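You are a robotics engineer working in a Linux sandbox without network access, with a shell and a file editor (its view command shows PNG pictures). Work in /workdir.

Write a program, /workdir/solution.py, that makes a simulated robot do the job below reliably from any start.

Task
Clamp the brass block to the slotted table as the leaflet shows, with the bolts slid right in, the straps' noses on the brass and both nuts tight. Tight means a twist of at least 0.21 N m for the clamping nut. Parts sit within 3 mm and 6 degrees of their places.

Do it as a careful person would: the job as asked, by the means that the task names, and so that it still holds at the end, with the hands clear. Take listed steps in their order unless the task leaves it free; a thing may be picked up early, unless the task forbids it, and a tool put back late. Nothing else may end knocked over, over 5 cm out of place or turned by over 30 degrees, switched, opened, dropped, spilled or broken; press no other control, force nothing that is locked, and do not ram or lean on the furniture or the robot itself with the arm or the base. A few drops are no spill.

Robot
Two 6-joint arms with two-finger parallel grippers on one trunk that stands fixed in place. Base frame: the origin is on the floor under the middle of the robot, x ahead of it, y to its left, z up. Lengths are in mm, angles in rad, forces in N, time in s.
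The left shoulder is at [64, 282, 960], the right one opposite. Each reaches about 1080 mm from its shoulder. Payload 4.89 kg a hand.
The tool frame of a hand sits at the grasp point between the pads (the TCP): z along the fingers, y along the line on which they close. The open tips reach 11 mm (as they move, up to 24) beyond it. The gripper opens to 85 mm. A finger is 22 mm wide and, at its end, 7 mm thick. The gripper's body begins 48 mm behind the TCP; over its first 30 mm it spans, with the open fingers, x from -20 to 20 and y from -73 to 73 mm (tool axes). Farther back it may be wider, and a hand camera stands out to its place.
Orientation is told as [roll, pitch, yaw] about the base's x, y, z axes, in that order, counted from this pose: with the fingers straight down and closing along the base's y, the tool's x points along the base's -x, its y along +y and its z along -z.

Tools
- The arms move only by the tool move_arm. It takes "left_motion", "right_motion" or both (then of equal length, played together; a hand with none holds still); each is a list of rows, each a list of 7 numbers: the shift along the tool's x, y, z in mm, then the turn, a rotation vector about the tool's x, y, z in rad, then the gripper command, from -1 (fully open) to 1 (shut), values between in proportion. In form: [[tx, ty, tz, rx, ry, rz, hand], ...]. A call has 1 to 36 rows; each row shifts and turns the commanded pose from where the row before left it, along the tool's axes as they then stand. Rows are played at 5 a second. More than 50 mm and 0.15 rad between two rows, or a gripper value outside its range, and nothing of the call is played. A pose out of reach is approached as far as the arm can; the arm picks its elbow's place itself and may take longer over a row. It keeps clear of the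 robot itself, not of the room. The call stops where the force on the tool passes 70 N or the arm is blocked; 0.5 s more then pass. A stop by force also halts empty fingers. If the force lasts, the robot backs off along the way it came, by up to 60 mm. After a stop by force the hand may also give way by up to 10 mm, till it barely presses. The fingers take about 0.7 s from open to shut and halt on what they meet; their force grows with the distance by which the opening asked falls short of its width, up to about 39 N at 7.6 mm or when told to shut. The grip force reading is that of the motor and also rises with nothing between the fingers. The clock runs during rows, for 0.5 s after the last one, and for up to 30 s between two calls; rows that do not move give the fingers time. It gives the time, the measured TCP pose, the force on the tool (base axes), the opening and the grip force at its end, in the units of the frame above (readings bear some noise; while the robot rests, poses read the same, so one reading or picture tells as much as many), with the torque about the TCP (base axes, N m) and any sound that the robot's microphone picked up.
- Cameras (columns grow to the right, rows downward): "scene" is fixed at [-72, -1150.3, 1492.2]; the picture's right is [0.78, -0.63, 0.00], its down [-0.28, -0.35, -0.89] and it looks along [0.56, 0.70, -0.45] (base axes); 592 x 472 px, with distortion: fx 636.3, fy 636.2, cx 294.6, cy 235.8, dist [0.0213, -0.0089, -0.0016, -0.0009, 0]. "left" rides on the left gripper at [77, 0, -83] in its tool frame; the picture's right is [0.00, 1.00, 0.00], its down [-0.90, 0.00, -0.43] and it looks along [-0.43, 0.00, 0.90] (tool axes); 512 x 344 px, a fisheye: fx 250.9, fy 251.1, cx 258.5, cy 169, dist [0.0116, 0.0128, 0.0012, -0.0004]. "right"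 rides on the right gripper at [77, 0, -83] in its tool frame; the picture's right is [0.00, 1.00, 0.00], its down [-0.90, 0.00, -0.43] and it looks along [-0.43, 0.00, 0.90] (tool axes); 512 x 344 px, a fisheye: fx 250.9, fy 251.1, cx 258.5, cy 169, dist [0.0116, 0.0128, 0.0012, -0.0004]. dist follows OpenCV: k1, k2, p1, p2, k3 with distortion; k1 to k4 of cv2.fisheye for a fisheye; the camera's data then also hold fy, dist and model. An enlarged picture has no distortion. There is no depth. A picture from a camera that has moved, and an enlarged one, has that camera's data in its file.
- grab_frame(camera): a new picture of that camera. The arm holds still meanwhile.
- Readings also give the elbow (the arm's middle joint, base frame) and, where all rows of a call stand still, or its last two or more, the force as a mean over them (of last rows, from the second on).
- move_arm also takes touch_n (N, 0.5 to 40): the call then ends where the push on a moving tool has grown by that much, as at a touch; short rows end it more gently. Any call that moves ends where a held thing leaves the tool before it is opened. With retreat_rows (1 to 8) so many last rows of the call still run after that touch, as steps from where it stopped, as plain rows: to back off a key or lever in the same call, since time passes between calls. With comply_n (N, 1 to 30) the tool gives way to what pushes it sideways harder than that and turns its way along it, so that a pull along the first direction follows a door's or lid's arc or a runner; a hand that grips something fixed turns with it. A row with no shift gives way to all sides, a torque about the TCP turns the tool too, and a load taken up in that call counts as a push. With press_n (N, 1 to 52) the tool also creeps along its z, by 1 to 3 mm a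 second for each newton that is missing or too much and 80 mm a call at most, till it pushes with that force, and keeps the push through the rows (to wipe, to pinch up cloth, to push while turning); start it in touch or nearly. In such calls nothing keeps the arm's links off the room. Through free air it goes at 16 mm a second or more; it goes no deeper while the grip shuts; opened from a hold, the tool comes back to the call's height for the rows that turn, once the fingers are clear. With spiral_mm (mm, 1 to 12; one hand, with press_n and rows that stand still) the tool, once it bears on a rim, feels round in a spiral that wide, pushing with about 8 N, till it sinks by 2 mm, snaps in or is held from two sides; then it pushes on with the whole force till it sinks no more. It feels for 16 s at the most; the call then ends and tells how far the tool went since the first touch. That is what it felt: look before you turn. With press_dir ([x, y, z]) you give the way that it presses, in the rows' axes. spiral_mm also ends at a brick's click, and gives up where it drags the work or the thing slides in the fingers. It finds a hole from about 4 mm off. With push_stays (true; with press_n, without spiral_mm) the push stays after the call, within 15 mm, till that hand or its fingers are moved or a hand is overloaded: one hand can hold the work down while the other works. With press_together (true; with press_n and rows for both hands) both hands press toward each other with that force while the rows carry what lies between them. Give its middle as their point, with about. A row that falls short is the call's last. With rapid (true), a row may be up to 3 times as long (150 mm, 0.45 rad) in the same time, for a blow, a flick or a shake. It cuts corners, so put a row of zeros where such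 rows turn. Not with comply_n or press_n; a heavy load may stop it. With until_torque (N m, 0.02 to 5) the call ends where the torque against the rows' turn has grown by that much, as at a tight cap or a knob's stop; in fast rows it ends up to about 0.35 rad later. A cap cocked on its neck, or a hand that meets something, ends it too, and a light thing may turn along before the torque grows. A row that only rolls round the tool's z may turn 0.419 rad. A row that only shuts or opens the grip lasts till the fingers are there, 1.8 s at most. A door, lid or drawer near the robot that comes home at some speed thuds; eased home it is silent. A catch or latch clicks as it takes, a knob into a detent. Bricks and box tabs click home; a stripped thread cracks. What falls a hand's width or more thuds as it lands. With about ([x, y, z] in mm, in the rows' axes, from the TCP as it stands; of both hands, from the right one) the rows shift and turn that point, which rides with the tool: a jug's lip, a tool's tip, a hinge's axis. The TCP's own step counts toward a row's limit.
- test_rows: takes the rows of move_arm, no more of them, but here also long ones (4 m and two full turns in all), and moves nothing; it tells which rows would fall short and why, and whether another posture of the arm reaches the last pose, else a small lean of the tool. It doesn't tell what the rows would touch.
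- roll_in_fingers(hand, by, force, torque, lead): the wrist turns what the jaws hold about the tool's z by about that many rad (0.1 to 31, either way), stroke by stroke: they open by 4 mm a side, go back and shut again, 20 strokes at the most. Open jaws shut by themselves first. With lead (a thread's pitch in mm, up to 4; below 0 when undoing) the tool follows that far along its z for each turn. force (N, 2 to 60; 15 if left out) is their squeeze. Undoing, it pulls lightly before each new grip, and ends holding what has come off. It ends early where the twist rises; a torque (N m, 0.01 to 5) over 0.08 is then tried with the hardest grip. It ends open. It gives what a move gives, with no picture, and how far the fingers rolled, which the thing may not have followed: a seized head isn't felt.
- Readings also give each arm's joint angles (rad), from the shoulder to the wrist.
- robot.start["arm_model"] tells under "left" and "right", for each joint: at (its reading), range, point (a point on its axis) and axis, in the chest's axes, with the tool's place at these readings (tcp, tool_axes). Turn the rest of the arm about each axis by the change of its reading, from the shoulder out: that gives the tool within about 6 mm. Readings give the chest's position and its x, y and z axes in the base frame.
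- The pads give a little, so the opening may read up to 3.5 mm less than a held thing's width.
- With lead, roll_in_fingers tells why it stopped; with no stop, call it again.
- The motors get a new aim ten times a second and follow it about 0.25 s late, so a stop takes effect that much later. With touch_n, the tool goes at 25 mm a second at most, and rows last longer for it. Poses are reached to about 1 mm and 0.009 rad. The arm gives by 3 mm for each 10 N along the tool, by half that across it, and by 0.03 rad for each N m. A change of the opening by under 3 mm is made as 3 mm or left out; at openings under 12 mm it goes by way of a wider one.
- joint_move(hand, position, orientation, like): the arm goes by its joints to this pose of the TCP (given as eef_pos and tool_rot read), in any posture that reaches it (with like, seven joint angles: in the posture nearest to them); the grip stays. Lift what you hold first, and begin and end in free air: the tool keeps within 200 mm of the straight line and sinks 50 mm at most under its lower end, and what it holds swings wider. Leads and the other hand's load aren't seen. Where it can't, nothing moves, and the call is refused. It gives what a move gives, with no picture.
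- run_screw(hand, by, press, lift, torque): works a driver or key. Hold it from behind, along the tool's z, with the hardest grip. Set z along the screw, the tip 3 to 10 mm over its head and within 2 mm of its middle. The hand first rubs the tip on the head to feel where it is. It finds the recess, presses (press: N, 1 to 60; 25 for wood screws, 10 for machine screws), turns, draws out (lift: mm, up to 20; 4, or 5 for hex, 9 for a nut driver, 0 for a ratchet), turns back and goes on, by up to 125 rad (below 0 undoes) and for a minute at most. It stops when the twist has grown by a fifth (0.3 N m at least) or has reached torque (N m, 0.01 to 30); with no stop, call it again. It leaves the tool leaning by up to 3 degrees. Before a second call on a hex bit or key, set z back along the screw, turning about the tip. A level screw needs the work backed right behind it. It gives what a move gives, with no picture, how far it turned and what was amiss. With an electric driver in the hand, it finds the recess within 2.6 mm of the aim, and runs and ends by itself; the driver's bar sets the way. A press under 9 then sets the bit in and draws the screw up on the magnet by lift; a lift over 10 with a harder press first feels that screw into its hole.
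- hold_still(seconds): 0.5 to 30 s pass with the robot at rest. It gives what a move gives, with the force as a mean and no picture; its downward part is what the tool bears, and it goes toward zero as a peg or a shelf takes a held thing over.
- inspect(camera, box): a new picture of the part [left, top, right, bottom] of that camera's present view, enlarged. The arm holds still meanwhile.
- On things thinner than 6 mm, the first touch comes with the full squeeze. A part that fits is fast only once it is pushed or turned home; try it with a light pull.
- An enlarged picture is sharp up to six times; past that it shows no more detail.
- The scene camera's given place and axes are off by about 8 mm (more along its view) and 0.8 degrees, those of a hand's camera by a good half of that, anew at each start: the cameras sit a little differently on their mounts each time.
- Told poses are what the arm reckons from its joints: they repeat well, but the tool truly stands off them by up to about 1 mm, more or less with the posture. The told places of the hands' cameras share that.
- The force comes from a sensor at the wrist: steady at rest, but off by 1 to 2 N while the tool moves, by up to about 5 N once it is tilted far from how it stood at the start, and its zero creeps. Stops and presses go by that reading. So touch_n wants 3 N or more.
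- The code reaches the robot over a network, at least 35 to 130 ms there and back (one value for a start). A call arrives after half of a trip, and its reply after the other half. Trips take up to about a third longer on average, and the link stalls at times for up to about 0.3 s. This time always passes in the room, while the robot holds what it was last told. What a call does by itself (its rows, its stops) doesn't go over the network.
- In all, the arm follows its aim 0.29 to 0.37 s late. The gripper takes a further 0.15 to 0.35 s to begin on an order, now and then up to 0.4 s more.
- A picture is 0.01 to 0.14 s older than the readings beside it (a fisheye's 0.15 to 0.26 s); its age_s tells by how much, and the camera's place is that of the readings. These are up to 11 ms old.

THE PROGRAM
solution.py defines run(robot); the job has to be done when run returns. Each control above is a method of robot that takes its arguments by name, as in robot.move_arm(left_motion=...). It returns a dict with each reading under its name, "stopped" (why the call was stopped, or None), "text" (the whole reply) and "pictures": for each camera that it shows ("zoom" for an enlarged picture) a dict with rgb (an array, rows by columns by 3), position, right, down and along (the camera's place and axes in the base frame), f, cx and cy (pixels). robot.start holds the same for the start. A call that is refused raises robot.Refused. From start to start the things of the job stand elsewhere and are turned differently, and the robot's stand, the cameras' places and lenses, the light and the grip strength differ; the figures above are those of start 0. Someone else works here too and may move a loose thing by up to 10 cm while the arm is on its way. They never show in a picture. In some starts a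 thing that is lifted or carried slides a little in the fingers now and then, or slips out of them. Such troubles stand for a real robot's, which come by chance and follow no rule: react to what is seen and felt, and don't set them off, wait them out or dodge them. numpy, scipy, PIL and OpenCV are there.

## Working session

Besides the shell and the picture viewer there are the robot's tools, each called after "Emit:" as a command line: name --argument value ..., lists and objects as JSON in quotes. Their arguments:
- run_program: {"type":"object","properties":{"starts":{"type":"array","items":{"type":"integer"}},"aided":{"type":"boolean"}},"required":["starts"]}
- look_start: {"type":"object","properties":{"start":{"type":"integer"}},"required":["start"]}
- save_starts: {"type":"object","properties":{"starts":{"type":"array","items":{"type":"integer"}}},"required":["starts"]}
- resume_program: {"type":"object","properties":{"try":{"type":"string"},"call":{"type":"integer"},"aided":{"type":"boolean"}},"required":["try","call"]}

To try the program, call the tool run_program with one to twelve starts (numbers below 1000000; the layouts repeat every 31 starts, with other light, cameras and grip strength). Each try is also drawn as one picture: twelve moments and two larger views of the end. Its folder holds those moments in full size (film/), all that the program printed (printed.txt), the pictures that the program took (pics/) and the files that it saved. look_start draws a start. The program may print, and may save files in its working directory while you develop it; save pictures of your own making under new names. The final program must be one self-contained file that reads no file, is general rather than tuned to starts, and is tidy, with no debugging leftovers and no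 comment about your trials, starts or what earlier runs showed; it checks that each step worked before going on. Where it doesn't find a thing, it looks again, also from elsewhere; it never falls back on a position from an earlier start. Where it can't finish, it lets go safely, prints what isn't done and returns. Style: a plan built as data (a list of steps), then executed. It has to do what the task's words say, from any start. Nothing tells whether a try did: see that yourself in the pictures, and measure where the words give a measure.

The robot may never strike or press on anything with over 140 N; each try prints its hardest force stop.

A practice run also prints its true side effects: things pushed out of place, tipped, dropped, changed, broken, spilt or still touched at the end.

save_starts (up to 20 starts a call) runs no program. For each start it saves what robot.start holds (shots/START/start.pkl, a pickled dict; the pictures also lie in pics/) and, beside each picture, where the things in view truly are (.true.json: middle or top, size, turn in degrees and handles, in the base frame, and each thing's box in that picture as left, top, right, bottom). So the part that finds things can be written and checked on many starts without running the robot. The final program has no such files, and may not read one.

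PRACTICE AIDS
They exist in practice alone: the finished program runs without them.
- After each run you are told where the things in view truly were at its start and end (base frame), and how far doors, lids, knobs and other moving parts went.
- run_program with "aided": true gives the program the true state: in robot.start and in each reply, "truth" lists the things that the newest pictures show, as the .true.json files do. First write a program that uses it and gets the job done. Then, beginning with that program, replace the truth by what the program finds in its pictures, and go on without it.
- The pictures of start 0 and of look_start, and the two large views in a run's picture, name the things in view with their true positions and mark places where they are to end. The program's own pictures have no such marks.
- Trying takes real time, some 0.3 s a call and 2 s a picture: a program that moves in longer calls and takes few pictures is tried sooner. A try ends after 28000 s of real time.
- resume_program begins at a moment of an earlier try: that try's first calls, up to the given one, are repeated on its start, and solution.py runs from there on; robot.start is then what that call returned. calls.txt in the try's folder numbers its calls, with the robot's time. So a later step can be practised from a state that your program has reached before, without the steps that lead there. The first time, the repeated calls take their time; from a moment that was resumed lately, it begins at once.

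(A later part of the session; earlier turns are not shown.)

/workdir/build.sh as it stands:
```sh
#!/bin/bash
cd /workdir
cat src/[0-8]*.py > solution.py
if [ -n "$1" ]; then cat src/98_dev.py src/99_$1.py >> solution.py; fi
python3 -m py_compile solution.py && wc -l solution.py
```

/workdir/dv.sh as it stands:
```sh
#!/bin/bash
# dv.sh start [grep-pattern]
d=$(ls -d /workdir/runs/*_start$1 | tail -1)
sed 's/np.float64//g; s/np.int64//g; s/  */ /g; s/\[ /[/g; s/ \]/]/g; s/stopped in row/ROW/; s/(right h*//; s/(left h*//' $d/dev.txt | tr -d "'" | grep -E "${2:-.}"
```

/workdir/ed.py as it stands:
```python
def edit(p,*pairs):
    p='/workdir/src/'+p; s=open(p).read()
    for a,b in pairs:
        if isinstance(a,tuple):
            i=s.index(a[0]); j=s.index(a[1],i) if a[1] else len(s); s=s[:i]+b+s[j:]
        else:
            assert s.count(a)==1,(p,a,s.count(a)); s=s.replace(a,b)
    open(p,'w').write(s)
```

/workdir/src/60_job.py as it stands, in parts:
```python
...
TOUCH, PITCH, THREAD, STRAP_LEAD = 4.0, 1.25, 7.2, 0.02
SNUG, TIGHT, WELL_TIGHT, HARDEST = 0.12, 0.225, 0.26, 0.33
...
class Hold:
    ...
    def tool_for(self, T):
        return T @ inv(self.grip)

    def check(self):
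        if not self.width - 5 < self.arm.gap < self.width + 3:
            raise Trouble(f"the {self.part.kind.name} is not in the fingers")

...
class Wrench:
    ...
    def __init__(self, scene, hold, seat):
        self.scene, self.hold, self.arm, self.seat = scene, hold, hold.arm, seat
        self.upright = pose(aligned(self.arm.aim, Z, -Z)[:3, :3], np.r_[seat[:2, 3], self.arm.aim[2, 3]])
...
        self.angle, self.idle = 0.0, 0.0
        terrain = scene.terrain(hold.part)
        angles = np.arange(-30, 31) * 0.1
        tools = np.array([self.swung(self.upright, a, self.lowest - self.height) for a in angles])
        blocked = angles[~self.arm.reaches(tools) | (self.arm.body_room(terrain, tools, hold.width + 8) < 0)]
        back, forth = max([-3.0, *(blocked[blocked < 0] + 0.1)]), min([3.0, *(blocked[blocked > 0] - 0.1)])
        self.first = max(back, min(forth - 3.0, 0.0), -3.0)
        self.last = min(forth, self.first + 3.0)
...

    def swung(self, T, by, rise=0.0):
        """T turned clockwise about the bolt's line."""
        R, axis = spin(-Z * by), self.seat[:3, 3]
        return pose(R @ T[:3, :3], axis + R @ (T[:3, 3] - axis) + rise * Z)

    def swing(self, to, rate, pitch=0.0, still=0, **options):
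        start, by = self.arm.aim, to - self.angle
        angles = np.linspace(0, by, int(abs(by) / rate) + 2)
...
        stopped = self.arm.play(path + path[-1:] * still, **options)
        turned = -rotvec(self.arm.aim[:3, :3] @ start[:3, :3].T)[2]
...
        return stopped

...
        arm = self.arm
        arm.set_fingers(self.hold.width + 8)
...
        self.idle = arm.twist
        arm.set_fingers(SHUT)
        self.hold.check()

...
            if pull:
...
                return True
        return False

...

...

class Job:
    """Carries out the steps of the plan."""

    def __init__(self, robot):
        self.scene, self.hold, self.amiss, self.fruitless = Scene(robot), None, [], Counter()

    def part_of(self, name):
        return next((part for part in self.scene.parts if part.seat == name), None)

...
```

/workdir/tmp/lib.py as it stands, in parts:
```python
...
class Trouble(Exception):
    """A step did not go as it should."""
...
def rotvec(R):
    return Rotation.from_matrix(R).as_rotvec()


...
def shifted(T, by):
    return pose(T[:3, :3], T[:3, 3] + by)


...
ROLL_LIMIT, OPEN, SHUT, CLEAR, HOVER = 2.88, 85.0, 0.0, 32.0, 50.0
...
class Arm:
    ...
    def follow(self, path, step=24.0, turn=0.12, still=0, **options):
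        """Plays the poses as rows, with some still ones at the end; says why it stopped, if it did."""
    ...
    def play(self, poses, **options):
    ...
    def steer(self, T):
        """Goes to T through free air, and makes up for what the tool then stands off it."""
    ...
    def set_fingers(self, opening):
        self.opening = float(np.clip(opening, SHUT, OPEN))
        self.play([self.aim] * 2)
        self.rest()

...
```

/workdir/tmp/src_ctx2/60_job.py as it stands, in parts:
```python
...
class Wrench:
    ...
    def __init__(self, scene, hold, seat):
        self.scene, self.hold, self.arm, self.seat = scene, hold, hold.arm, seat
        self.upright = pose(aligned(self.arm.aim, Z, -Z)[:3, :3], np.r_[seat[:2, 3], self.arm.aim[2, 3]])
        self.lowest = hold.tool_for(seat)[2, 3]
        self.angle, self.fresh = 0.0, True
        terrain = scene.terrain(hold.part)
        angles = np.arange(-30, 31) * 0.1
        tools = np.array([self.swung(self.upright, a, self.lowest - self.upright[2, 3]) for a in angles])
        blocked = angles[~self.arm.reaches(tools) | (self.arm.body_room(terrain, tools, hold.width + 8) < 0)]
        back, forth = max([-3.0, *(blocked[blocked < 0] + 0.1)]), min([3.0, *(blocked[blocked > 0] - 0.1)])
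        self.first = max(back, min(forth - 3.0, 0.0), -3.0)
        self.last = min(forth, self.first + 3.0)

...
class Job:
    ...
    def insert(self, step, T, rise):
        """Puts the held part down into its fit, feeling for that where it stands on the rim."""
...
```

```bash
cd /workdir; ./dv.sh 7 '^(==|!!|>>| borne|Trace|  File|\w*Error)' | cut -c1-170
```

```text
== screw the first nut tight call 0 t 836.6
>> snug [clam -54, slot -7, stra 1] -0.06 [-1.4 -0.1 -0.8] z 866.3
>> back 0 [clam -39, slot -6, stra 1] -0.03 [-2.6 1.4 -0.2] z 866.1
>> back 1 [clam -25, slot -6, stra 1] 0.0 [-0.2 -0.3 -0.7] z 866.1
>> back 2 [clam -11, slot -6, stra 1] 0.03 [0. -0.7 -0.5] z 866.1
>> back 3 [clam 3, slot -5, stra 1] 0.02 [-0.2 -0.4 -0.4] z 866.1
>> back 4 [clam 18, slot -1, stra 1] 0.02 [-0.2 -0.6 -0.4] z 866.1
>> back 5 [clam 32, slot 6, stra 1] 0.02 [-0.9 -0.6 -0.6] z 866.1
>> back 6 [clam 46, slot 6, stra 1] 0.01 [-0.1 -0.8 -0.7] z 866.1
>> back 7 [clam 61, slot 6, stra 1] 0.0 [-0.5 -0.2 -0.6] z 866.1
>> pull 0 [clam 60, slot 6, stra 1] 0.01 [-0.1 0.2 -0.5] z 867.5
>> fwd 1.34 True [clam -11, slot 5, stra 1] -0.1 [-0.1 0. -0.3] z 867.3
>> back 0 [clam 17, slot 5, stra 1] 0.0 [-2.4 1. -0.9] z 866.2
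>> back 1 [clam 45, slot 6, stra 1] 0.03 [-0.7 0. -1.] z 866.3
>> back 2 [clam 74, slot 6, stra 1] 0.02 [-0.4 0.2 -0.6] z 866.3
>> back 3 [clam -77, slot 6, stra 1] 0.0 [-0.4 -0.2 -1.] z 866.3
>> pull 3 [clam -83, slot 1, stra 1] 0.01 [0.3 0.2 -8.7] z 867.5
>> fwd 2.12 True [clam -24, slot -4, stra 1] -0.11 [-1. 0.7 -0.7] z 867.4
>> back 0 [clam 4, slot -4, stra 1] 0.03 [-0.2 -0.3 -0.5] z 866.2
>> back 1 [clam 33, slot 6, stra 1] 0.03 [-1.6 0.2 -0.5] z 866.2
>> back 2 [clam 62, slot 6, stra 1] 0.01 [-0.5 -0.3 -0.6] z 866.2
>> back 3 [clam 90, slot 6, stra 1] 0.0 [0. -0.2 -0.6] z 866.2
>> pull 5 [clam 89, slot 5, stra 1] 0.04 [0.3 0.3 -11.3] z 867.1
>> fwd 2.10 True [clam -23, slot 4, stra 1] -0.17 [-2.6 1.3 -4.] z 868.5
>> back 0 [clam 6, slot 4, stra 1] -0.01 [-0.8 3.9 -0.3] z 866.6
>> back 1 [clam 34, slot 4, stra 1] -0.01 [-2.1 1.9 -0.3] z 866.7
>> back 2 [clam 63, slot 5, stra 1] 0.0 [-2.5 1.3 -0.2] z 866.7
>> back 3 [clam -88, slot 6, stra 1] 0.0 [-2.8 1.3 1.5] z 866.8
>> pull 7 [clam 89, slot 4, stra 1] 0.01 [0.1 1.6 -16.2] z 867.6
>> fwd 3.00 True [clam -75, slot 2, stra 1] 0.11 [-3.2 0.4 -5.1] z 869.0
>> hard [clam 59, slot 1, stra 1] -0.03 [-0.1 -0.4 -0.5] z 866.0
 borne 0.27 grip 33
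>> borne [clam 53, slot -0, stra -0] 0.3 [0.2 -0.6 -0.4] z 865.6
>> end [clam 53, slot -0, stra -0] 0.02 [-0.2 -0.5 -0.5] z 916.2
```

```bash
cd /workdir; cat > tmp/e1.py <<'EOF'
import sys; sys.path.insert(0,'/workdir')
from ed import edit
edit('60_job.py',
('''        self.lowest = hold.tool_for(seat)[2, 3]
''','''        self.height, self.lowest = self.upright[2, 3], hold.tool_for(seat)[2, 3]
'''),
('''self.swung(self.upright, a, self.lowest - self.upright[2, 3]) for a in angles''','''self.swung(self.upright, a, self.lowest - self.height) for a in angles'''),
(('''    def swing(self, to, rate''','''class Job:'''),
'''    def swing(self, to, rate, pitch=0.0, still=0, **options):
        start, by = self.arm.aim, to - self.angle
        angles = np.linspace(0, by, int(abs(by) / rate) + 2)
        rises = np.maximum(-pitch * angles / (2 * np.pi), min(self.lowest - self.height, 0))
        path = [self.swung(start, a, rise) for a, rise in zip(angles, rises)]
        stopped = self.arm.play(path + path[-1:] * still, **options)
        turned = -rotvec(self.arm.aim[:3, :3] @ start[:3, :3].T)[2]
        self.angle, self.height = self.angle + turned, self.height + rises[np.abs(angles - turned).argmin()]
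        return stopped

    def regrip(self, at):
        arm = self.arm
        arm.set_fingers(self.hold.width + 8)
        self.swing(at, 0.4)
        arm.steer(self.swung(self.upright, at, self.height - self.upright[2, 3]))
        self.idle = arm.twist
        arm.set_fingers(SHUT)
        self.hold.check()

    def turn(self, by, pull=0.0, **options):
        """Turns briskly by that much in all, the hand drawn up by pull; says whether it was stopped."""
        start, span = self.first if by > 0 else self.last, self.last - self.first
        while abs(by) > 0.3:
            if abs(self.angle - start) > 0.1:
                self.regrip(start)
            if pull:
                self.arm.follow([shifted(self.arm.aim, pull * Z)], still=2)
            stroke = np.clip(by, -span, span)
            by -= stroke
            if self.swing(start + stroke, 0.3, PITCH, **options):
                return True
        return False

    def snug_up(self):
        """Runs the nut down. That drags the bolt's head askew in the slot; backing off brings it round again,
        and a pull holds it there while the nut comes down anew."""
        if not self.turn(60.0, until_torque=SNUG):
            raise Trouble("the clamping nut does not come down")
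        self.turn(-2.0, still=2)
        self.turn(6.0, pull=6.0, until_torque=SNUG + 0.03)

    def borne(self):
        """The highest twist that the nut bears at rest, as the jaws go over one flat of its rim."""
        self.regrip(self.first)
        twists = [0.0]
        while len(twists) < 15 and max(twists) < WELL_TIGHT and self.angle < self.last:
            self.swing(self.angle + 0.045, 0.1, still=2)
            twists.append(self.arm.twist - self.idle)
        return max(twists)

    def tighten(self):
        """Brisk strokes keep the time short in which the nut can drag its strap round."""
        borne = 0.0
        for needed in (WELL_TIGHT, WELL_TIGHT - 0.015, TIGHT, TIGHT):
            if borne < SNUG:
                self.snug_up()
            self.turn(3.0, until_torque=HARDEST)
            borne = self.borne()
            if borne >= needed:
                return
        raise Trouble("the clamping nut does not come tight")


'''),
('''        self.last = min(forth, self.first + 3.0)
''','''        self.last = min(forth, self.first + 3.0)
        if self.last - self.first < 0.6:
            raise Trouble("there is no room to turn the clamping nut")
'''))
EOF
python3 tmp/e1.py; ./build.sh a
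```

```text
2018 solution.py
```

Emit:
run_program --starts '[5,10,11,15]'

```text
start 5: the program ran to its end; ended at 3763 s after 1862 calls; force stops 0; side effects: none; picture: runs/025_start5/film.png
truly, at the start (base frame, mm): slotted table middle [775.0, -332.0, 797.0], turned -91.0 degrees; nest plate middle [871.0, 128.0, 796.0], turned -127.0 degrees; brass block middle [694.0, 93.0, 795.0], turned -175.0 degrees; slot bolt middle [787.0, -66.0, 818.0], turned -146.0 degrees; heel block middle [910.0, -8.0, 795.0], turned 109.0 degrees; strap clamp middle [757.0, 11.0, 794.0], turned 90.0 degrees; slot bolt middle [770.0, -174.0, 818.0], turned 89.0 degrees; heel block middle [899.0, -171.0, 796.0], turned 132.0 degrees; strap clamp middle [827.0, 2.0, 794.0], turned -90.0 degrees; clamping nut middle [711.0, -66.0, 795.0], turned 15.0 degrees; clamping nut middle [707.0, -164.0, 795.0], turned -80.0 degrees; clamp set board middle [792.0, -15.0, 787.0], turned -90.0 degrees; digital scale tare button middle [959.0, -430.0, 799.0], slid to -0.0 (shut 0.0, open 2.0); large screwdriver middle [794.0, 442.0, 792.0], turned -112.0 degrees
truly, at the end (base frame, mm): slotted table middle [775.0, -332.0, 797.0], turned -91.0 degrees; nest plate middle [774.0, -332.0, 813.0], turned 89.0 degrees; brass block middle [775.0, -332.0, 824.0], turned 89.0 degrees; slot bolt middle [774.0, -383.0, 824.0], turned 83.0 degrees; heel block middle [774.0, -413.0, 817.0], turned -91.0 degrees; strap clamp middle [774.0, -388.0, 836.0], turned -95.0 degrees; slot bolt middle [776.0, -281.0, 824.0], turned 94.0 degrees; heel block middle [776.0, -251.0, 817.0], turned -91.0 degrees; strap clamp middle [776.0, -277.0, 836.0], turned 89.0 degrees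; clamping nut middle [745.0, 0.0, 795.0], turned 60.0 degrees; clamping nut middle [776.0, -281.0, 847.0], turned -130.0 degrees; tailstock handwheel middle [776.0, 562.0, 883.0], turned to -0.0 degrees (shut 0.0, open 360.0); feed handwheel middle [712.0, 579.0, 815.0], turned to 0.0 degrees (shut 0.0, open 360.0); large screwdriver middle [794.0, 442.0, 792.0], turned -112.0 degrees; small screwdriver middle [789.0, 506.0, 786.0], turned -128.0 degrees; cross slide handwheel middle [634.0, 703.0, 827.0], turned to -0.0 degrees (shut 0.0, open 360.0)
truly, parts that move: digital scale tare button slides from 0 (shut) to 2 (open) mm: -0 at the start, -0 to -0 on the way, -0 at the end; tailstock handwheel turns from 0 (shut) to 360 (open) degrees: -0 at the start, -0 to -0 on the way, -0 at the end; feed handwheel turns from 0 (shut) to 360 (open) degrees: 0 at the start, 0 to 0 on the way, 0 at the end; cross slide handwheel turns from 0 (shut) to 360 (open) degrees: -0 at the start, -0 to -0 on the way, -0 at the end; drill lever turns from 0 (shut) to 72 (open) degrees: -0 at the start, -0 to -0 on the way, -0 at the end; drill switch turns from 0 (shut) to 24 (open) degrees: 0 at the start, 0 to 0 on the way, 0 at the end; table clamp screw turns from 0 (shut) to 360 (open) degrees: 0 at the start, 0 to 0 on the way, 0 at the end
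Trying again to stand the second heel block at its marks: the heel block is no longer where it was.
Trying again to stand the second heel block at its marks: the heel block is not where it was.
Trying again to screw the second nut tight: move_arm was refused (row 1 steps farther than a row can; nothing moved).
Trying again to screw the second nut tight: the right arm was stopped on its way (stopped in row 8 (right hand): the held thing left the tool; the commanded pose is now the measured one).
Trying again to screw the second nut tight: the clamping nut does not go in.
Trying again to screw the second nut tight: move_arm was refused (row 1 steps farther than a row can; nothing moved).
Trying again to screw the second nut tight: move_arm was refused (row 1 steps farther than a row can; nothing moved).
Trying again to screw the second nut tight: the clamping nut does not go in.
Trying again to screw the second nut tight: move_arm was refused (row 1 steps farther than a row can; nothing moved).
Trying again to screw the second nut tight: move_arm was refused (row 1 steps farther than a row can; nothing moved).
Trying again to screw the second nut tight: move_arm was refused (row 1 steps farther than a row can; nothing moved).
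Trying again to screw the second nut tight: the right arm was stopped on its way (stopped in row 8 (right hand): the held thing left the tool; the commanded pose is now the measured one).
Trying again to screw the second nut tight: move_arm was refused (row 1 steps farther than a row can; nothing moved).
Trying again to screw the second nut tight: move_arm was refused (row 1 steps farther than a row can; nothing moved).
Trying again to screw the second nut tight: the clamping nut does not go in.
Trying again to screw the second nut tight: the clamping nut does not go in.
Giving up: no attempt to screw the second nut tight has worked.
Not done: screw the second nut tight.

start 10: the program ran to its end; ended at 1627 s after 880 calls; force stops 0; side effects: none; picture: runs/025_start10/film.png
truly, at the start (base frame, mm): slotted table middle [734.0, -267.0, 797.0], turned -91.0 degrees; nest plate middle [800.0, 261.0, 796.0], turned 5.0 degrees; brass block middle [684.0, 228.0, 796.0], turned -86.0 degrees; slot bolt middle [745.0, 52.0, 818.0], turned -86.0 degrees; heel block middle [864.0, 95.0, 790.0], turned -7.0 degrees; strap clamp middle [703.0, 138.0, 794.0], turned 94.0 degrees; slot bolt middle [744.0, -26.0, 818.0], turned 103.0 degrees; heel block middle [789.0, -24.0, 804.0], turned -53.0 degrees; strap clamp middle [774.0, 134.0, 794.0], turned -86.0 degrees; clamping nut middle [648.0, 21.0, 792.0], turned -38.0 degrees; clamping nut middle [708.0, -91.0, 786.0], turned -61.0 degrees; clamp set board middle [740.0, 114.0, 787.0], turned -86.0 degrees; large screwdriver middle [744.0, 543.0, 792.0], turned -112.0 degrees; t-handle key middle [795.0, 485.0, 784.0], turned -35.0 degrees; sheet offcut middle [896.0, 405.0, 781.0],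 turned -90.0 degrees; wooden mallet middle [840.0, 446.0, 811.0], turned -90.0 degrees
truly, at the end (base frame, mm): slotted table middle [734.0, -267.0, 797.0], turned -91.0 degrees; nest plate middle [734.0, -267.0, 813.0], turned -91.0 degrees; brass block middle [734.0, -267.0, 824.0], turned -91.0 degrees; slot bolt middle [735.0, -216.0, 824.0], turned -93.0 degrees; heel block middle [736.0, -186.0, 817.0], turned -92.0 degrees; strap clamp middle [735.0, -212.0, 836.0], turned 87.0 degrees; slot bolt middle [733.0, -317.0, 824.0], turned 93.0 degrees; heel block middle [733.0, -349.0, 817.0], turned -91.0 degrees; strap clamp middle [733.0, -322.0, 836.0], turned -91.0 degrees; clamping nut middle [735.0, -216.0, 847.0], turned -163.0 degrees; clamping nut middle [733.0, -317.0, 847.0], turned 118.0 degrees; large screwdriver middle [744.0, 543.0, 792.0], turned -112.0 degrees; leaflet middle [750.0, -625.0, 913.0], turned -90.0 degrees; tailstock handwheel middle [726.0, 662.0, 883.0], turned to -0.0 degrees (shut 0.0, open 360.0); feed handwheel middle [662.0, 680.0, 815.0], turned to 0.0 degrees (shut 0.0, open 360.0); small screwdriver middle [739.0, 606.0, 786.0], turned -128.0 degrees
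truly, parts that move: tailstock handwheel turns from 0 (shut) to 360 (open) degrees: -0 at the start, -0 to -0 on the way, -0 at the end; feed handwheel turns from 0 (shut) to 360 (open) degrees: 0 at the start, 0 to 0 on the way, 0 at the end; drill lever turns from 0 (shut) to 72 (open) degrees: -0 at the start, -0 to -0 on the way, -0 at the end; drill switch turns from 0 (shut) to 24 (open) degrees: 0 at the start, 0 to 0 on the way, 0 at the end; digital scale tare button slides from 0 (shut) to 2 (open) mm: -0 at the start, -0 to -0 on the way, -0 at the end; table clamp screw turns from 0 (shut) to 360 (open) degrees: 0 at the start, 0 to 0 on the way, 0 at the end
Trying again to stand the first heel block at its marks: the right arm was stopped on its way (stopped in row 13 (right hand): the held thing left the tool; the commanded pose is now the measured one).
The brass block is clamped.

start 11: the program ran to its end; ended at 1549 s after 839 calls; force stops 0; side effects: none; picture: runs/025_start11/film.png
truly, at the start (base frame, mm): slotted table middle [780.0, -232.0, 797.0], turned -86.0 degrees; nest plate middle [786.0, 231.0, 796.0], turned 95.0 degrees; brass block middle [644.0, 259.0, 794.0], turned 100.0 degrees; slot bolt middle [740.0, 23.0, 818.0], turned -91.0 degrees; heel block middle [866.0, 49.0, 790.0], turned -178.0 degrees; strap clamp middle [707.0, 113.0, 794.0], turned 89.0 degrees; slot bolt middle [739.0, -42.0, 818.0], turned -91.0 degrees; heel block middle [799.0, -44.0, 805.0], turned -91.0 degrees; strap clamp middle [777.0, 102.0, 794.0], turned -91.0 degrees; clamping nut middle [677.0, 35.0, 795.0], turned -177.0 degrees; clamping nut middle [658.0, -61.0, 795.0], turned -53.0 degrees; clamp set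 board middle [741.0, 85.0, 787.0], turned -91.0 degrees; large screwdriver middle [744.0, 543.0, 792.0], turned -112.0 degrees; brass bar middle [945.0, 196.0, 791.0], turned 86.0 degrees; aluminium bar middle [945.0, 239.0, 791.0], turned 87.0 degrees; t-handle key middle [795.0, 485.0, 784.0], turned -35.0 degrees
truly, at the end (base frame, mm): slotted table middle [780.0, -232.0, 797.0], turned -86.0 degrees; nest plate middle [779.0, -232.0, 813.0], turned 93.0 degrees; brass block middle [779.0, -232.0, 824.0], turned 94.0 degrees; slot bolt middle [782.0, -282.0, 824.0], turned -84.0 degrees; heel block middle [784.0, -312.0, 817.0], turned -87.0 degrees; strap clamp middle [783.0, -286.0, 836.0], turned -85.0 degrees; slot bolt middle [777.0, -181.0, 824.0], turned -83.0 degrees; heel block middle [775.0, -151.0, 817.0], turned -86.0 degrees; strap clamp middle [776.0, -177.0, 836.0], turned 94.0 degrees; clamping nut middle [782.0, -282.0, 847.0], turned 37.0 degrees; clamping nut middle [777.0, -181.0, 847.0], turned -96.0 degrees; leaflet middle [742.0, -615.0, 913.0], turned -88.0 degrees; large screwdriver middle [744.0, 543.0, 792.0], turned -112.0 degrees; tailstock handwheel middle [726.0, 662.0, 883.0], turned to -0.0 degrees (shut 0.0, open 360.0); feed handwheel middle [662.0, 680.0, 815.0], turned to 0.0 degrees (shut 0.0, open 360.0); small screwdriver middle [739.0, 606.0, 786.0], turned -128.0 degrees
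truly, parts that move: tailstock handwheel turns from 0 (shut) to 360 (open) degrees: -0 at the start, -0 to -0 on the way, -0 at the end; feed handwheel turns from 0 (shut) to 360 (open) degrees: 0 at the start, 0 to 0 on the way, 0 at the end; drill lever turns from 0 (shut) to 72 (open) degrees: -0 at the start, -0 to -0 on the way, -0 at the end; digital scale tare button slides from 0 (shut) to 2 (open) mm: -0 at the start, -0 to -0 on the way, -0 at the end; drill quill slides from 0 (shut) to 36 (open) mm: -0 at the start, -0 to -0 on the way, -0 at the end; table clamp screw turns from 0 (shut) to 360 (open) degrees: 0 at the start, 0 to 0 on the way, 0 at the end
Trying again to stand the first heel block at its marks: the heel block is no longer where it was.
Trying again to stand the first heel block at its marks: the heel block is not where it was.
The brass block is clamped.

start 15: the program ran to its end; ended at 2294 s after 985 calls; force stops 0; side effects: none; picture: runs/025_start15/film.png
truly, at the start (base frame, mm): slotted table middle [832.0, -154.0, 797.0], turned -108.0 degrees; nest plate middle [884.0, 294.0, 796.0], turned -88.0 degrees; brass block middle [760.0, 348.0, 795.0], turned -120.0 degrees; slot bolt middle [843.0, 113.0, 818.0], turned -88.0 degrees; heel block middle [957.0, 123.0, 790.0], turned 143.0 degrees; strap clamp middle [804.0, 200.0, 794.0], turned 92.0 degrees; slot bolt middle [845.0, 47.0, 818.0], turned -88.0 degrees; heel block middle [905.0, 49.0, 805.0], turned -88.0 degrees; strap clamp middle [875.0, 194.0, 794.0], turned -88.0 degrees; clamping nut middle [783.0, 111.0, 795.0], turned -88.0 degrees; clamping nut middle [749.0, 15.0, 793.0], turned -33.0 degrees; clamp set board middle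 [840.0, 175.0, 787.0], turned -88.0 degrees; leaflet middle [850.0, -525.0, 913.0], turned -90.0 degrees; large screwdriver middle [844.0, 642.0, 792.0], turned -112.0 degrees; digital scale tare button middle [1009.0, -230.0, 799.0], slid to -0.0 (shut 0.0, open 2.0)
truly, at the end (base frame, mm): slotted table middle [832.0, -154.0, 797.0], turned -108.0 degrees; nest plate middle [832.0, -154.0, 813.0], turned 72.0 degrees; brass block middle [833.0, -154.0, 824.0], turned -108.0 degrees; slot bolt middle [848.0, -107.0, 824.0], turned -110.0 degrees; heel block middle [858.0, -76.0, 817.0], turned 72.0 degrees; strap clamp middle [849.0, -103.0, 836.0], turned 74.0 degrees; slot bolt middle [817.0, -201.0, 824.0], turned -108.0 degrees; heel block middle [807.0, -231.0, 817.0], turned 72.0 degrees; strap clamp middle [815.0, -206.0, 836.0], turned -107.0 degrees; clamping nut middle [783.0, 111.0, 795.0], turned -88.0 degrees; clamping nut middle [748.0, -22.0, 786.0], turned 40.0 degrees; leaflet middle [850.0, -525.0, 913.0], turned -90.0 degrees
truly, parts that move: digital scale tare button slides from 0 (shut) to 2 (open) mm: -0 at the start, -0 to -0 on the way, -0 at the end; drill lever turns from 0 (shut) to 72 (open) degrees: -0 at the start, -0 to -0 on the way, -0 at the end; drill switch turns from 0 (shut) to 24 (open) degrees: 0 at the start, 0 to 0 on the way, 0 at the end; table clamp screw turns from 0 (shut) to 360 (open) degrees: 0 at the start, 0 to 0 on the way, 0 at the end
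Trying again to stand the second heel block at its marks: the right arm was stopped on its way (stopped in row 7 (right hand): the held thing left the tool; the commanded pose is now the measured one).
Trying again to screw the first nut tight: the right arm was stopped on its way (stopped in row 6 (right hand): the held thing left the tool; the commanded pose is now the measured one).
Giving up: no attempt to screw the first nut tight has worked.
Not done: screw the first nut tight; screw the second nut tight.
```

```bash
cd /workdir; ./dv.sh 5 | awk '/screw the second nut/{c++} c>=1 && c<=3' | cut -c1-190 | head -90
```

```text
== screw the second nut tight call 624 t 1153.7
 resting v106 0.71/0.65 at [711.25 -66.34 789.39] moved [0.09 0.12 0.] [-0. 0. -0.53]
 from_rest (0.0, right, final, [776. -378. 841.] up 1.0, slant 0, 29, 43)
 pick v108 0.69/0.54 at [711.31 -66.23 789.39] moved [0.06 0.11 -0.] [-0. 0. 2.47]
 #635 r 3 miss [-0.42 0.26 -0.12] [-2 -1 4] z 848.6 F [0.4 0.6 0.4] gap 43.6
 #636 r 3 miss [-0.23 -0.71 -0.28] [-1 2 6] z 847.9 F [0.8 1. 0.4] gap 43.6
 #637 r 11 {touch_n: 5.0} miss [0.59 -0.17 -0.06] [1 3 2] z 816.0 F [-0.1 0.6 0.6] gap 43.6
 #638 r 1 miss [0.59 -0.17 -0.06] [3 3 -1] z 816.0 F [0.7 1.7 0.3] gap 29.6
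 measure v109 0.73/0.56 at [774.85 -379.12 902.47] moved [-0.03 0.1 -0.02] [-0. 0.53 0.]
 measure [0.43 0.1 26.73]
 sight v110 0.95/0.90 at [774.85 -332.44 806.36] moved [-0.41 0.02 -0.] [0. 0. 0.03]
 sight v111 0.13/0.07 at [774.7 -378.31 794.66] moved [-0.47 0.16 -0.] [0. -0. -0.]
 #648 r 3 miss [-1.05 -0.28 -1.49] [3 -7 -2] z 883.1 F [0.5 1.8 -0.3] gap 29.6
 #649 r 3 miss [-0.42 -0.87 -1.48] [6 0 -3] z 883.4 F [0.5 2.1 0.] gap 29.6
 #650 r 7 {touch_n: 4.0} ROW 5 miss [0.63 -0.29 -0.02] [3 6 -1] z 879.8 F [0.6 2.1 0.9] gap 29.6
 lower over 4.91
 #651 r 7 {press_n: 8.0} miss [0.93 -0.39 -0.12] [1 4 -2] z 879.7 F [-0.3 2.3 7.7] gap 29.6
 #652 r 2 miss [0. 0. 0.] [0 0 0] z 886.2 F [0.8 0.7 -0.2] gap 29.6
 measure v112 0.74/0.59 at [775.2 -378.54 903.45] moved [-0.01 0.01 -0.01] [-0.01 0.15 0.]
 measure [0.44 0.11 26.75]
 sight v113 0.95/0.91 at [775.04 -332.45 806.36] moved [0.19 -0.02 -0.] [0. 0. 0.03]
 sight v114 0.12/0.07 at [775.01 -378.29 794.66] moved [0.09 0.03 0.] [0. 0. -0.]
 #661 r 3 miss [-0.56 -0.87 -0.02] [-5 6 -3] z 882.9 F [0.2 1.3 -0.1] gap 29.6
 #662 r 3 miss [-1.09 -0.35 -0.02] [-5 -4 4] z 883.4 F [0.3 1. -0.3] gap 29.6
 #663 r 7 {touch_n: 4.0} ROW 5 miss [0.47 0.52 0.06] [0 -9 7] z 879.9 F [-0.2 2. 1.3] gap 29.6
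 lower over 4.99
 TEXT ["right joints allow a turn about the tools z of: [3.142, -2.793]", the right tool went since the first touch: [-0.1, 2.0, 0.2]]
 #664 r 7 {press_n: 8.0, spiral_mm: 2.5} miss [0.67 2.52 0.16] [-3 -5 5] z 880.0 F [-2.4 -0.3 8.7] gap 29.6
 #665 r 2 miss [-0.4 0.1 -3.8] [0 0 0] z 886.7 F [0.8 1.8 0.2] gap 29.6
 measure v115 0.74/0.58 at [775.31 -377.94 899.64] moved [-0.03 -0.01 -0.02] [-0.01 0.28 0.]
 measure [0.46 0.1 26.86]
 sight v116 0.95/0.87 at [774.97 -332.19 806.36] moved [-0.08 0.26 -0.] [0. 0. -0.06]
 sight v117 0.22/0.07 at [776.67 -376.32 794.66] moved [1.78 1.71 0.] [-0. 0.01 -0.]
 #674 r 3 miss [-0.17 0.28 -3.14] [5 -9 -3] z 883.9 F [1.3 2. 0.2] gap 29.6
 #675 r 3 miss [0. 0. 0.] [0 0 0] z 882.6 F [0.8 1.9 -0.1] gap 29.6
 #676 r 7 {touch_n: 4.0} ROW 4 miss [-0.28 0.54 -0.03] [2 8 -1] z 879.6 F [0.5 1.2 1.] gap 29.6
 lower over 4.58
 TEXT ["right joints allow a turn about the tools z of: [3.142, -2.793]", the right tool went since the first touch: [1.4, 1.6, -4.0]]
 #677 r 7 {press_n: 8.0, spiral_mm: 4.0} miss [0. 0. 0.] [0 0 0] z 875.8 F [9.1 7.8 6.2] gap 29.2
!! TROUBLE move_arm was refused (row 1 steps farther than a row can; nothing moved) call 677
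 #678 r 4 miss [0. 0. 0.] [0 0 0] z 896.7 F [0.8 1.4 -0.1] gap 29.2
 #680 r 36 {touch_n: 4.0} miss [0.32 -0.45 -0.77] [-3 0 0] z 822.1 F [0.9 1.1 0.2] gap 29.2
 #681 r 5 {touch_n: 4.0} ROW 5 miss [0.22 -0.15 -0.06] [-3 0 0] z 816.2 F [1. 1.3 0.9] gap 29.2
 #682 r 1 miss [0.22 -0.15 -0.16] [-3 0 0] z 816.1 F [0.6 1.8 0.2] gap 36.4
 review v118 0.93/0.88 at [775. -332.55 806.36] moved [0.04 -0.36 -0.] [-0. 0. 0.01]
 review v119 0.93/0.50 at [775.1 -332.23 806.36] moved [0.14 -0.03 -0.] [0. 0. -0.04]
 review v120 0.93/0.50 at [775.03 -332.72 806.36] moved [0.06 -0.53 -0.] [-0. 0. -0.05]
 review v121 0.93/0.50 at [775.11 -332.68 806.36] moved [0.15 -0.49 -0.] [0. 0. 0.1]
 review v122 0.93/0.50 at [775.12 -332.67 806.36] moved [0.15 -0.48 -0.] [-0. 0. 0.07]
 review v123 0.95/0.92 at [775.27 -332.17 806.36] moved [0.31 0.02 -0.] [0. 0. 0.07]
 review v118 0.85/0.76 at [774.72 -332.16 806.36] moved [0.12 0.54 0.] [0. 0. 0.01]
 review v118 0.90/0.76 at [774.74 -332.52 823.96] moved [-0.34 0.04 0.] [-0. 0. -0.04]
 review v118 0.80/0.50 at [776.27 -250.89 806.36] moved [0.03 -0.37 -0.] [-0. -0. 0.2]
 review v118 0.78/0.50 at [773.56 -413.91 806.36] moved [-0.18 0.26 -0.] [0. -0. 0.02]
 review v118 0.76/0.63 at [775.79 -281.59 831.06] moved [-0.43 0.61 0.] [0. -0. -0.55]
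 review v118 0.65/0.58 at [773.69 -384.22 831.06] moved [-1.66 -2.92 0.] [-0. 0. -0.73]
 review v118 0.76/0.69 at [775.96 -281.48 840.96] moved [0.31 0.02 0.] [-0. 0. 1.77]
== screw the second nut tight call 703 t 1323.8
 resting v124 0.67/0.58 at [745.93 -0.49 789.39] moved [-0.09 0.21 0.] [-0. -0. 3.72]
 from_rest (0.0, right, final, [777. -376. 841.] up 1.0, slant 0, 29, 43)
 pick v126 0.68/0.53 at [745.65 -0.6 789.39] moved [-0.29 -0.11 -0.] [-0. 0. 2.92]
 #714 r 3 miss [0.5 0.09 -0.62] [-1 -6 0] z 847.3 F [0.2 1.6 0.2] gap 43.2
 #715 r 3 miss [0.75 -0.01 -0.37] [-2 -2 0] z 848.3 F [1.2 2.2 0.4] gap 43.2
 #716 r 11 {touch_n: 5.0} miss [0.05 -0.5 0.34] [-1 4 0] z 816.4 F [0.4 1.5 0.3] gap 43.2
 #717 r 1 miss [0.05 -0.5 0.44] [-1 4 0] z 816.5 F [0.5 1.6 0.9] gap 29.6
 TEXT ["right joints allow a turn about the tools z of: [2.967, -2.967]", ROW 8 and): the held thing left the tool; the commanded pose is now the measured one]
 #719 r 24 ROW 8 miss [0. 0. 0.] [0 0 0] z 852.3 F [0.4 2.3 1.2] gap 0.0
!! TROUBLE the right arm was stopped on its way (ROW 8 and): the held thing left the tool; the commanded pose is now the measured one) call 719
 review v127 0.94/0.91 at [774.95 -332.39 806.36] moved [-0.02 -0.19 -0.] [-0. 0. -0.01]
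 review v128 0.94/0.50 at [775.13 -332.6 806.36] moved [0.16 -0.41 -0.] [0. 0. -0.02]
 review v129 0.94/0.50 at [774.63 -332.15 806.36] moved [-0.33 0.04 -0.] [-0. 0. -0.05]
 review v130 0.93/0.50 at [775.31 -333. 806.36] moved [0.34 -0.81 -0.] [0. 0. 0.07]
 review v131 0.93/0.50 at [774.92 -332.39 806.36] moved [-0.05 -0.2 -0.] [0. 0. -0.]
 review v132 0.95/0.93 at [774.93 -332.37 806.36] moved [-0.04 -0.18 -0.] [0. 0. -0.02]
 review v127 0.85/0.77 at [774.72 -332.2 806.36] moved [0.01 -0.03 -0.] [-0. 0. -0.]
 review v127 0.90/0.76 at [774.75 -332.57 823.95] moved [0.01 -0.04 -0.] [-0. 0. 0.01]
 review v127 0.79/0.50 at [776.29 -250.78 806.36] moved [0.02 0.11 -0.] [-0. -0. 0.28]
 review v127 0.79/0.50 at [773.57 -413.93 806.36] moved [0.01 -0.02 -0.] [0. -0. -0.04]
 review v127 0.76/0.50 at [775.8 -281.62 831.06] moved [0.01 -0.03 0.] [0. -0. -0.02]
 review v127 0.67/0.55 at [773.7 -384.47 831.06] moved [0.01 -0.25 0.] [0. 0. -0.06]
 review v127 0.79/0.72 at [775.98 -281.49 840.96] moved [0.03 -0.01 0.] [-0. 0. 2.23]
== screw the second nut tight call 738 t 1396.2
 found 0 [(cl, [752. -75. 797.], (1.0))]
 found 1 [(cl, [752. -75. 797.], (1.0))]
 resting v136 0.73/0.59 at [751.75 -74.41 789.39] moved [0.02 0.06 0.] [-0. -0. -0.51]
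 from_rest (0.0, right, final, [777. -376. 841.] up 1.0, slant 0, 29, 43)
 pick v138 0.70/0.53 at [751.5 -74.37 789.39] moved [-0.25 0.04 -0.] [-0. 0. 1.56]
 #758 r 3 miss [0.71 -0.25 -0.22] [3 -3 0] z 847.9 F [0.7 1.8 0.5] gap 43.2
 #759 r 3 miss [0.71 -0.38 -0.27] [-2 -2 -1] z 848.0 F [1.1 2. 1.2] gap 43.2
 #760 r 11 {touch_n: 5.0} miss [-0.1 -0.03 0.14] [-6 1 -1] z 816.2 F [0.7 1.2 0.6] gap 43.2
```

```bash
cd /workdir; ./dv.sh 15 | awk '/screw the first nut/{c++} c>=1 && c<=4' | cut -c1-190 | head -60;  ./dv.sh 15 '^(==|!!|cpu)' | tail -18
```

```text
== screw the first nut tight call 551 t 1127.0
 resting v115 0.59/0.47 at [752.66 15.77 786.29] moved [-0.05 0.39 0.] [-0.96 1.51 2.67]
 from_rest (1.6, right, final, [816. -200. 840.] up 1.0, slant 0, 29, 43)
 pick v119 0.65/0.59 at [753.35 15.52 786.91] moved [0.69 -0.26 0.63] [0.08 0.01 -0.09]
 #568 r 3 miss [0.21 -0.35 -0.1] [1 -1 0] z 829.7 F [-1.4 -1. 0.9] gap 43.3
 #569 r 3 miss [-0.39 -0.47 -0.11] [-1 2 -5] z 829.7 F [-0.9 -0.7 0.7] gap 43.3
 #570 r 11 {touch_n: 5.0} miss [-0.54 -0.24 0.04] [-3 3 -5] z 806.4 F [-1.2 -0.6 0.7] gap 43.3
 #571 r 1 miss [-0.64 -0.34 0.04] [-2 3 1] z 806.4 F [-1.3 -0.6 0.5] gap 29.3
 measure v120 0.58/0.44 at [812.94 -200.92 902.44] moved [-2.72 -0.56 -0.01] [0.26 -1.17 -0.]
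 measure [-0.76 0.19 30.18]
 from_hand (3.0, right, stage, [754. -92. 779.] up 1.0, slant 5, 29, 35)
 measure v121 0.77/0.61 at [753.37 -91.91 829.27] moved [-0.02 -0.09 -0.01] [0.01 0.05 0.]
 measure [-0.74 0.1 30.19]
 #580 r 7 {touch_n: 4.0} ROW 7 miss [-0.29 -0.11 -0.02] [3 2 -2] z 808.7 F [0.1 0.3 0.6] gap 28.9
 lower over -0.45
 #581 r 1 miss [-0.39 -0.11 -0.02] [3 2 -2] z 808.7 F [-0.4 0.4 0.4] gap 35.7
== screw the first nut tight call 583 t 1190.7
 resting v122 0.75/0.64 at [753.05 -91.78 779.02] moved [0.09 0.2 0.] [-0. 0. -1.77]
 from_rest (0.0, right, final, [816. -200. 840.] up 1.0, slant 0, 29, 43)
 pick v124 0.75/0.62 at [753.54 -91.81 779.02] moved [0.49 -0.03 -0.] [-0. 0. -1.55]
 #594 r 3 miss [-0.18 0.32 0.13] [1 5 2] z 838.3 F [0.1 -0.1 -0.3] gap 43.3
 #595 r 3 miss [0.38 -0.47 -0.16] [-3 -1 2] z 837.4 F [-0.2 -0.3 -0.3] gap 43.3
 #596 r 11 {touch_n: 5.0} miss [0.56 -0.19 -0.39] [-3 -6 1] z 805.3 F [0. 0.5 0.1] gap 43.3
 #597 r 1 miss [0.56 -0.19 -0.29] [-3 -6 1] z 805.4 F [-0.1 0.4 -0.2] gap 30.0
 TEXT ["right joints allow a turn about the tools z of: [2.967, -2.967]", ROW 6 and): the held thing left the tool; the commanded pose is now the measured one]
 #599 r 13 ROW 6 miss [0. 0. 0.] [0 0 0] z 883.0 F [-0.1 -0.1 -0.1] gap 0.0
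!! TROUBLE the right arm was stopped on its way (ROW 6 and): the held thing left the tool; the commanded pose is now the measured one) call 599
 review v125 0.94/0.87 at [831.94 -153.49 805.01] moved [-0.06 -0.4 -0.] [0. 0. 0.04]
 review v126 0.95/0.50 at [832.15 -153.26 805.01] moved [0.16 -0.17 -0.] [-0. 0. -0.01]
 review v127 0.92/0.50 at [831.7 -153.28 805.01] moved [-0.29 -0.18 -0.] [-0. -0. 0.05]
 review v128 0.95/0.79 at [831.94 -153.63 805.01] moved [-0.05 -0.54 -0.] [0. 0. 0.06]
 review v129 0.95/0.74 at [831.81 -153.51 805.01] moved [-0.19 -0.41 -0.] [0. 0. 0.06]
 review v130 0.95/0.86 at [831.68 -153.29 805.01] moved [-0.31 -0.2 -0.] [0. -0. 0.01]
 review v125 0.90/0.83 at [832.09 -153.41 805.03] moved [0.02 0.01 0.01] [0. 0. -0.01]
 review v125 0.90/0.79 at [832.31 -153.23 822.61] moved [0.01 -0.02 0.] [0. 0. -0.04]
 review v125 0.83/0.50 at [806.93 -230.78 805.01] moved [0.03 -0.02 -0.] [-0. -0. 0.27]
 review v125 0.83/0.50 at [857.98 -75.42 805.01] moved [0.05 -0.01 -0.] [0. -0. -0.4]
 review v125 0.77/0.62 at [816.1 -200.65 829.72] moved [-0.11 -0.32 0.] [0. -0. -0.08]
 review v125 0.67/0.59 at [847.42 -106.94 829.71] moved [-0.02 -1.22 0.] [-0. -0. 0.07]
== screw the first nut tight call 618 t 1256.8
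 found 0 [(cl, [760. -104. 795.], (0.0)), (cl, [782. 109. 795.], (1.0))]
 found 1 [(cl, [760. -104. 795.], (0.0)), (cl, [782. 109. 795.], (1.0))]
 resting v134 0.67/0.50 at [758.7 -97.83 793.68] moved [0.06 -0.04 0.] [-0.89 0.38 0.17]
 from_rest None
 from_rest None
 anyhow (0.9, left, stage, False, slant 120, 29, 36)
 pick v138 0.52/0.45 at [758.47 -99.35 794.54] moved [-0.23 -1.52 0.86] [0.14 -0.58 -0.98]
 #645 l 3 miss [-0.07 0.19 -1.35] [4 -3 2] z 834.5 F [1. 1.7 0.] gap 35.7
 #646 l 3 miss [-0.3 0.64 -1.63] [6 -4 -1] z 834.5 F [0.8 1.3 0.1] gap 35.7
 #647 l 11 {touch_n: 5.0} miss [0.61 0.08 -0.21] [2 -1 -3] z 807.2 F [0.9 1.9 0.9] gap 35.7
 #648 l 1 miss [0.51 0.08 -0.11] [2 -1 6] z 807.3 F [1. 1.6 0.8] gap 29.6
 #652 l 36 {touch_n: 4.0} miss [-0.85 -1.12 0.04] [4 -1 8] z 809.1 F [1.1 1.3 0.4] gap 29.6
 #653 l 5 {touch_n: 4.0} ROW 3  miss [-0.85 -0.82 -0.03] [2 -1 7] z 807.6 F [1.1 1.3 1.] gap 29.6
 #654 l 1 miss [-0.85 -0.92 -0.03] [2 -1 5] z 807.6 F [1.4 1.5 0.3] gap 35.7
== screw the first nut tight call 656 t 1353.8
 resting v139 0.68/0.61 at [755.06 -38.57 793.75] moved [0.06 0.05 0.] [-0.21 -0.53 0.09]
 from_rest None
 from_rest None
 anyhow (0.1, left, stage, False, slant 90, 29, 36)
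 pick v143 0.61/0.50 at [754.64 -40.53 793.87] moved [-0.42 -1.96 0.12] [-0.12 -0.04 -0.99]
== lay the first strap on call 471 t 969.0
== lay the second strap on call 503 t 1030.8
== screw the first nut tight call 551 t 1127.0
== screw the first nut tight call 583 t 1190.7
!! TROUBLE the right arm was stopped on its way (ROW 6 and): the held thing left the tool; the commanded pose is now the measured one) call 599
== screw the first nut tight call 618 t 1256.8
== screw the first nut tight call 656 t 1353.8
== screw the first nut tight call 686 t 1437.3
== screw the first nut tight call 717 t 1525.3
== screw the first nut tight call 747 t 1611.3
== screw the first nut tight call 777 t 1694.7
== screw the first nut tight call 807 t 1779.0
== screw the first nut tight call 837 t 1864.5
== screw the first nut tight call 867 t 1950.4
== screw the first nut tight call 897 t 2035.0
== screw the first nut tight call 925 t 2119.1
== screw the first nut tight call 954 t 2202.8
cpu 259.941115 MB 448
```

```bash
cd /workdir; cat tl.py; ./dv.sh 5 '^(==| sight| examine| lower)' | head -60 | cut -c1-140; for s in 10 11 15; do ./dv.sh $s '^ sight' | awk '$7<800' | cut -c1-100; done
```

```text
"""tl.py run 'v v v' cols: fit tiles by view number"""
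import sys,numpy as np,cv2,glob,re
d=sorted(glob.glob('/workdir/runs/'+sys.argv[1]))[-1]; t=np.load(d+'/tiles.npy')
vs=[int(m.group(1)) for m in re.finditer(r'^  (?:pick|measure|sight|resting|examine|review) v(\d+)',open(d+'/dev.txt').read(),re.M)]
want=[int(v) for v in sys.argv[2].split()]; cols=int(sys.argv[3]) if len(sys.argv)>3 else 4
ims=[t[i] for i,v in enumerate(vs) if v in want]
while len(ims)%cols: ims.append(np.zeros_like(ims[0]))
cv2.imwrite('/workdir/tmp/t.png',np.vstack([np.hstack(ims[k:k+cols]) for k in range(0,len(ims),cols)])[...,::-1]); print(len(t))
== slide the first bolt in call 63 t 112.4
 sight v22 0.87/0.50 at [775.12 -332.38 806.39] moved [0.13 0.1 -0.] [0. 0. -0.01]
 lower over -0.20
 examine v23 0.68/0.57 at [775.9 -282.39 794.69] moved [-0.29 -0.1 -0.] [-0. -0. -0.14]
== slide the second bolt in call 93 t 192.7
 sight v28 0.87/0.50 at [775.26 -332.71 806.39] moved [0.13 -0.33 -0.] [0. 0. 0.07]
 lower over -0.60
 examine v29 0.74/0.53 at [774.86 -382.4 794.69] moved [0.61 0.39 0.] [0. -0. 0.12]
== set the nest plate on the pins call 123 t 248.7
 sight v34 0.88/0.50 at [775.06 -332.57 806.38] moved [-0.2 0.13 -0.] [-0. 0. -0.1]
 lower over 0.14
 examine v35 0.90/0.83 at [774.69 -333.09 806.39] moved [-0.37 -0.51 0.] [-0. -0. -0.17]
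== lay the brass in the nest call 155 t 319.1
 sight v40 0.89/0.83 at [774.97 -332.75 806.38] moved [-0.09 -0.17 -0.] [-0. 0. 0.01]
 lower over -0.19
 examine v41 0.91/0.80 at [775.1 -333.12 823.98] moved [0.12 -0.37 -0.] [0. -0. -0.02]
== stand the first heel block at its marks call 184 t 373.1
 lower over -0.25
== stand the first heel block at its marks call 215 t 429.3
 sight v52 0.85/0.50 at [774.78 -332.48 806.38] moved [-0.2 0.27 -0.] [-0. 0. 0.01]
 lower over -0.45
 examine v53 0.89/0.76 at [776.06 -250.8 806.38] moved [-0.49 -0.3 -0.] [-0. 0. -0.]
== stand the second heel block at its marks call 244 t 481.4
 lower over -0.02
== stand the second heel block at its marks call 275 t 541.2
 lower over 0.92
== stand the second heel block at its marks call 308 t 616.2
== stand the second heel block at its marks call 319 t 644.5
== stand the second heel block at its marks call 331 t 665.3
 sight v80 0.80/0.50 at [775.09 -332.75 806.37] moved [0.32 -0.27 -0.] [0. -0. -0.04]
 lower over 0.52
 examine v81 0.92/0.85 at [773.82 -414.73 806.37] moved [0.54 0. -0.] [0. 0. 0.08]
== lay the first strap on call 369 t 731.9
 sight v86 0.89/0.75 at [775.18 -332.47 806.37] moved [0.09 0.28 -0.] [0. -0. 0.1]
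 sight v87 0.67/0.50 at [776.28 -282.41 794.67] moved [0.35 0.07 -0.] [-0. 0. 0.]
 lower over 0.55
 examine v88 0.79/0.61 at [776.39 -282.48 831.07] moved [0.12 -0.07 0.] [0. 0. 0.08]
== lay the second strap on call 400 t 787.5
 sight v93 0.88/0.50 at [775.14 -332.6 806.37] moved [-0.04 -0.13 -0.] [0. -0. -0.01]
 sight v94 0.63/0.38 at [775.26 -380.34 794.67] moved [0.55 1.96 0.] [-0. -0. -0.]
 lower over 22.24
 sight v96 0.89/0.50 at [775.04 -332.64 806.36] moved [-0.1 -0.04 -0.] [0. -0. -0.02]
 sight v97 0.68/0.28 at [775.36 -378.67 794.66] moved [0.22 1.71 0.] [-0. -0. -0.]
 lower over 22.47
 examine v98 0.76/0.61 at [775.45 -381.74 831.06] moved [0.09 -3.07 0.] [-0. 0. 0.38]
== screw the first nut tight call 443 t 861.3
 sight v103 0.94/0.92 at [775.26 -332.45 806.36] moved [0.22 0.19 -0.] [0. 0. -0.03]
 sight v104 0.82/0.65 at [776.21 -282.31 794.66] moved [-0.19 0.08 0.] [0. -0. -0.]
 lower over 0.20
 examine v105 0.70/0.58 at [775.95 -281.76 840.96] moved [-0.27 0.55 -0.] [-0. 0. -1.28]
== screw the second nut tight call 624 t 1153.7
 sight v110 0.95/0.90 at [774.85 -332.44 806.36] moved [-0.41 0.02 -0.] [0. 0. 0.03]
 sight v111 0.13/0.07 at [774.7 -378.31 794.66] moved [-0.47 0.16 -0.] [0. -0. -0.]
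 lower over 4.91
 sight v113 0.95/0.91 at [775.04 -332.45 806.36] moved [0.19 -0.02 -0.] [0. 0. 0.03]
 sight v114 0.12/0.07 at [775.01 -378.29 794.66] moved [0.09 0.03 0.] [0. 0. -0.]
 lower over 4.99
 sight v116 0.95/0.87 at [774.97 -332.19 806.36] moved [-0.08 0.26 -0.] [0. 0. -0.06]
 sight v117 0.22/0.07 at [776.67 -376.32 794.66] moved [1.78 1.71 0.] [-0. 0.01 -0.]
 lower over 4.58
 sight v95 0.00/0.50 at [732.24 -316.85 794.27] moved [0. 0. 0.] [0. 0. 0.]
 sight v102 0.68/0.50 at [735.61 -216.91 794.26] moved [-0.08 0.15 0.] [-0. -0. -0.]
 sight v109 0.84/0.66 at [732.49 -316.56 794.26] moved [0.09 0.01 0.] [0. 0. -0.]
 sight v118 0.80/0.68 at [735.62 -216.72 794.26] moved [0.15 -0.05 0.] [0. 0. 0.]
 sight v87 0.47/0.29 at [775.91 -181.49 794.67] moved [0.33 0.52 -0.] [-0. 0. -0.]
 sight v94 0.64/0.27 at [783.52 -279.28 794.67] moved [-0.14 2.02 -0.] [-0. -0. -0.]
 sight v101 0.83/0.65 at [776.48 -181.81 794.67] moved [0.67 0.07 0.] [0. 0. -0.]
 sight v108 0.76/0.62 at [783.69 -281.64 794.67] moved [0.19 -2.05 0.] [0.01 -0. -0.]
 sight v103 0.79/0.50 at [815.8 -200.55 793.31] moved [-0.12 0.1 0.] [0. 0. 0.]
 sight v110 0.88/0.51 at [847.88 -105.65 793.31] moved [-0.03 0.25 0.] [0. 0.01 0.]
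 sight v113 0.86/0.47 at [848.09 -105.53 793.31] moved [-0.03 0. 0.] [0. 0. 0.]
```

```bash
cd /workdir; python3 tl.py 025_start5 '87 94 97 111' 4; cp tmp/t.png tmp/a.png; python3 tl.py 025_start11 '87 94 101 108' 4; cp tmp/t.png tmp/b.png;  python3 tl.py 025_start10 '95 102 109 118' 4; python3 -c "
import cv2,numpy as np
cv2.imwrite('/workdir/tmp/t.png',np.vstack([cv2.imread('/workdir/tmp/%s.png'%k) for k in 'abt']))"
```

```text
419
79
92
```

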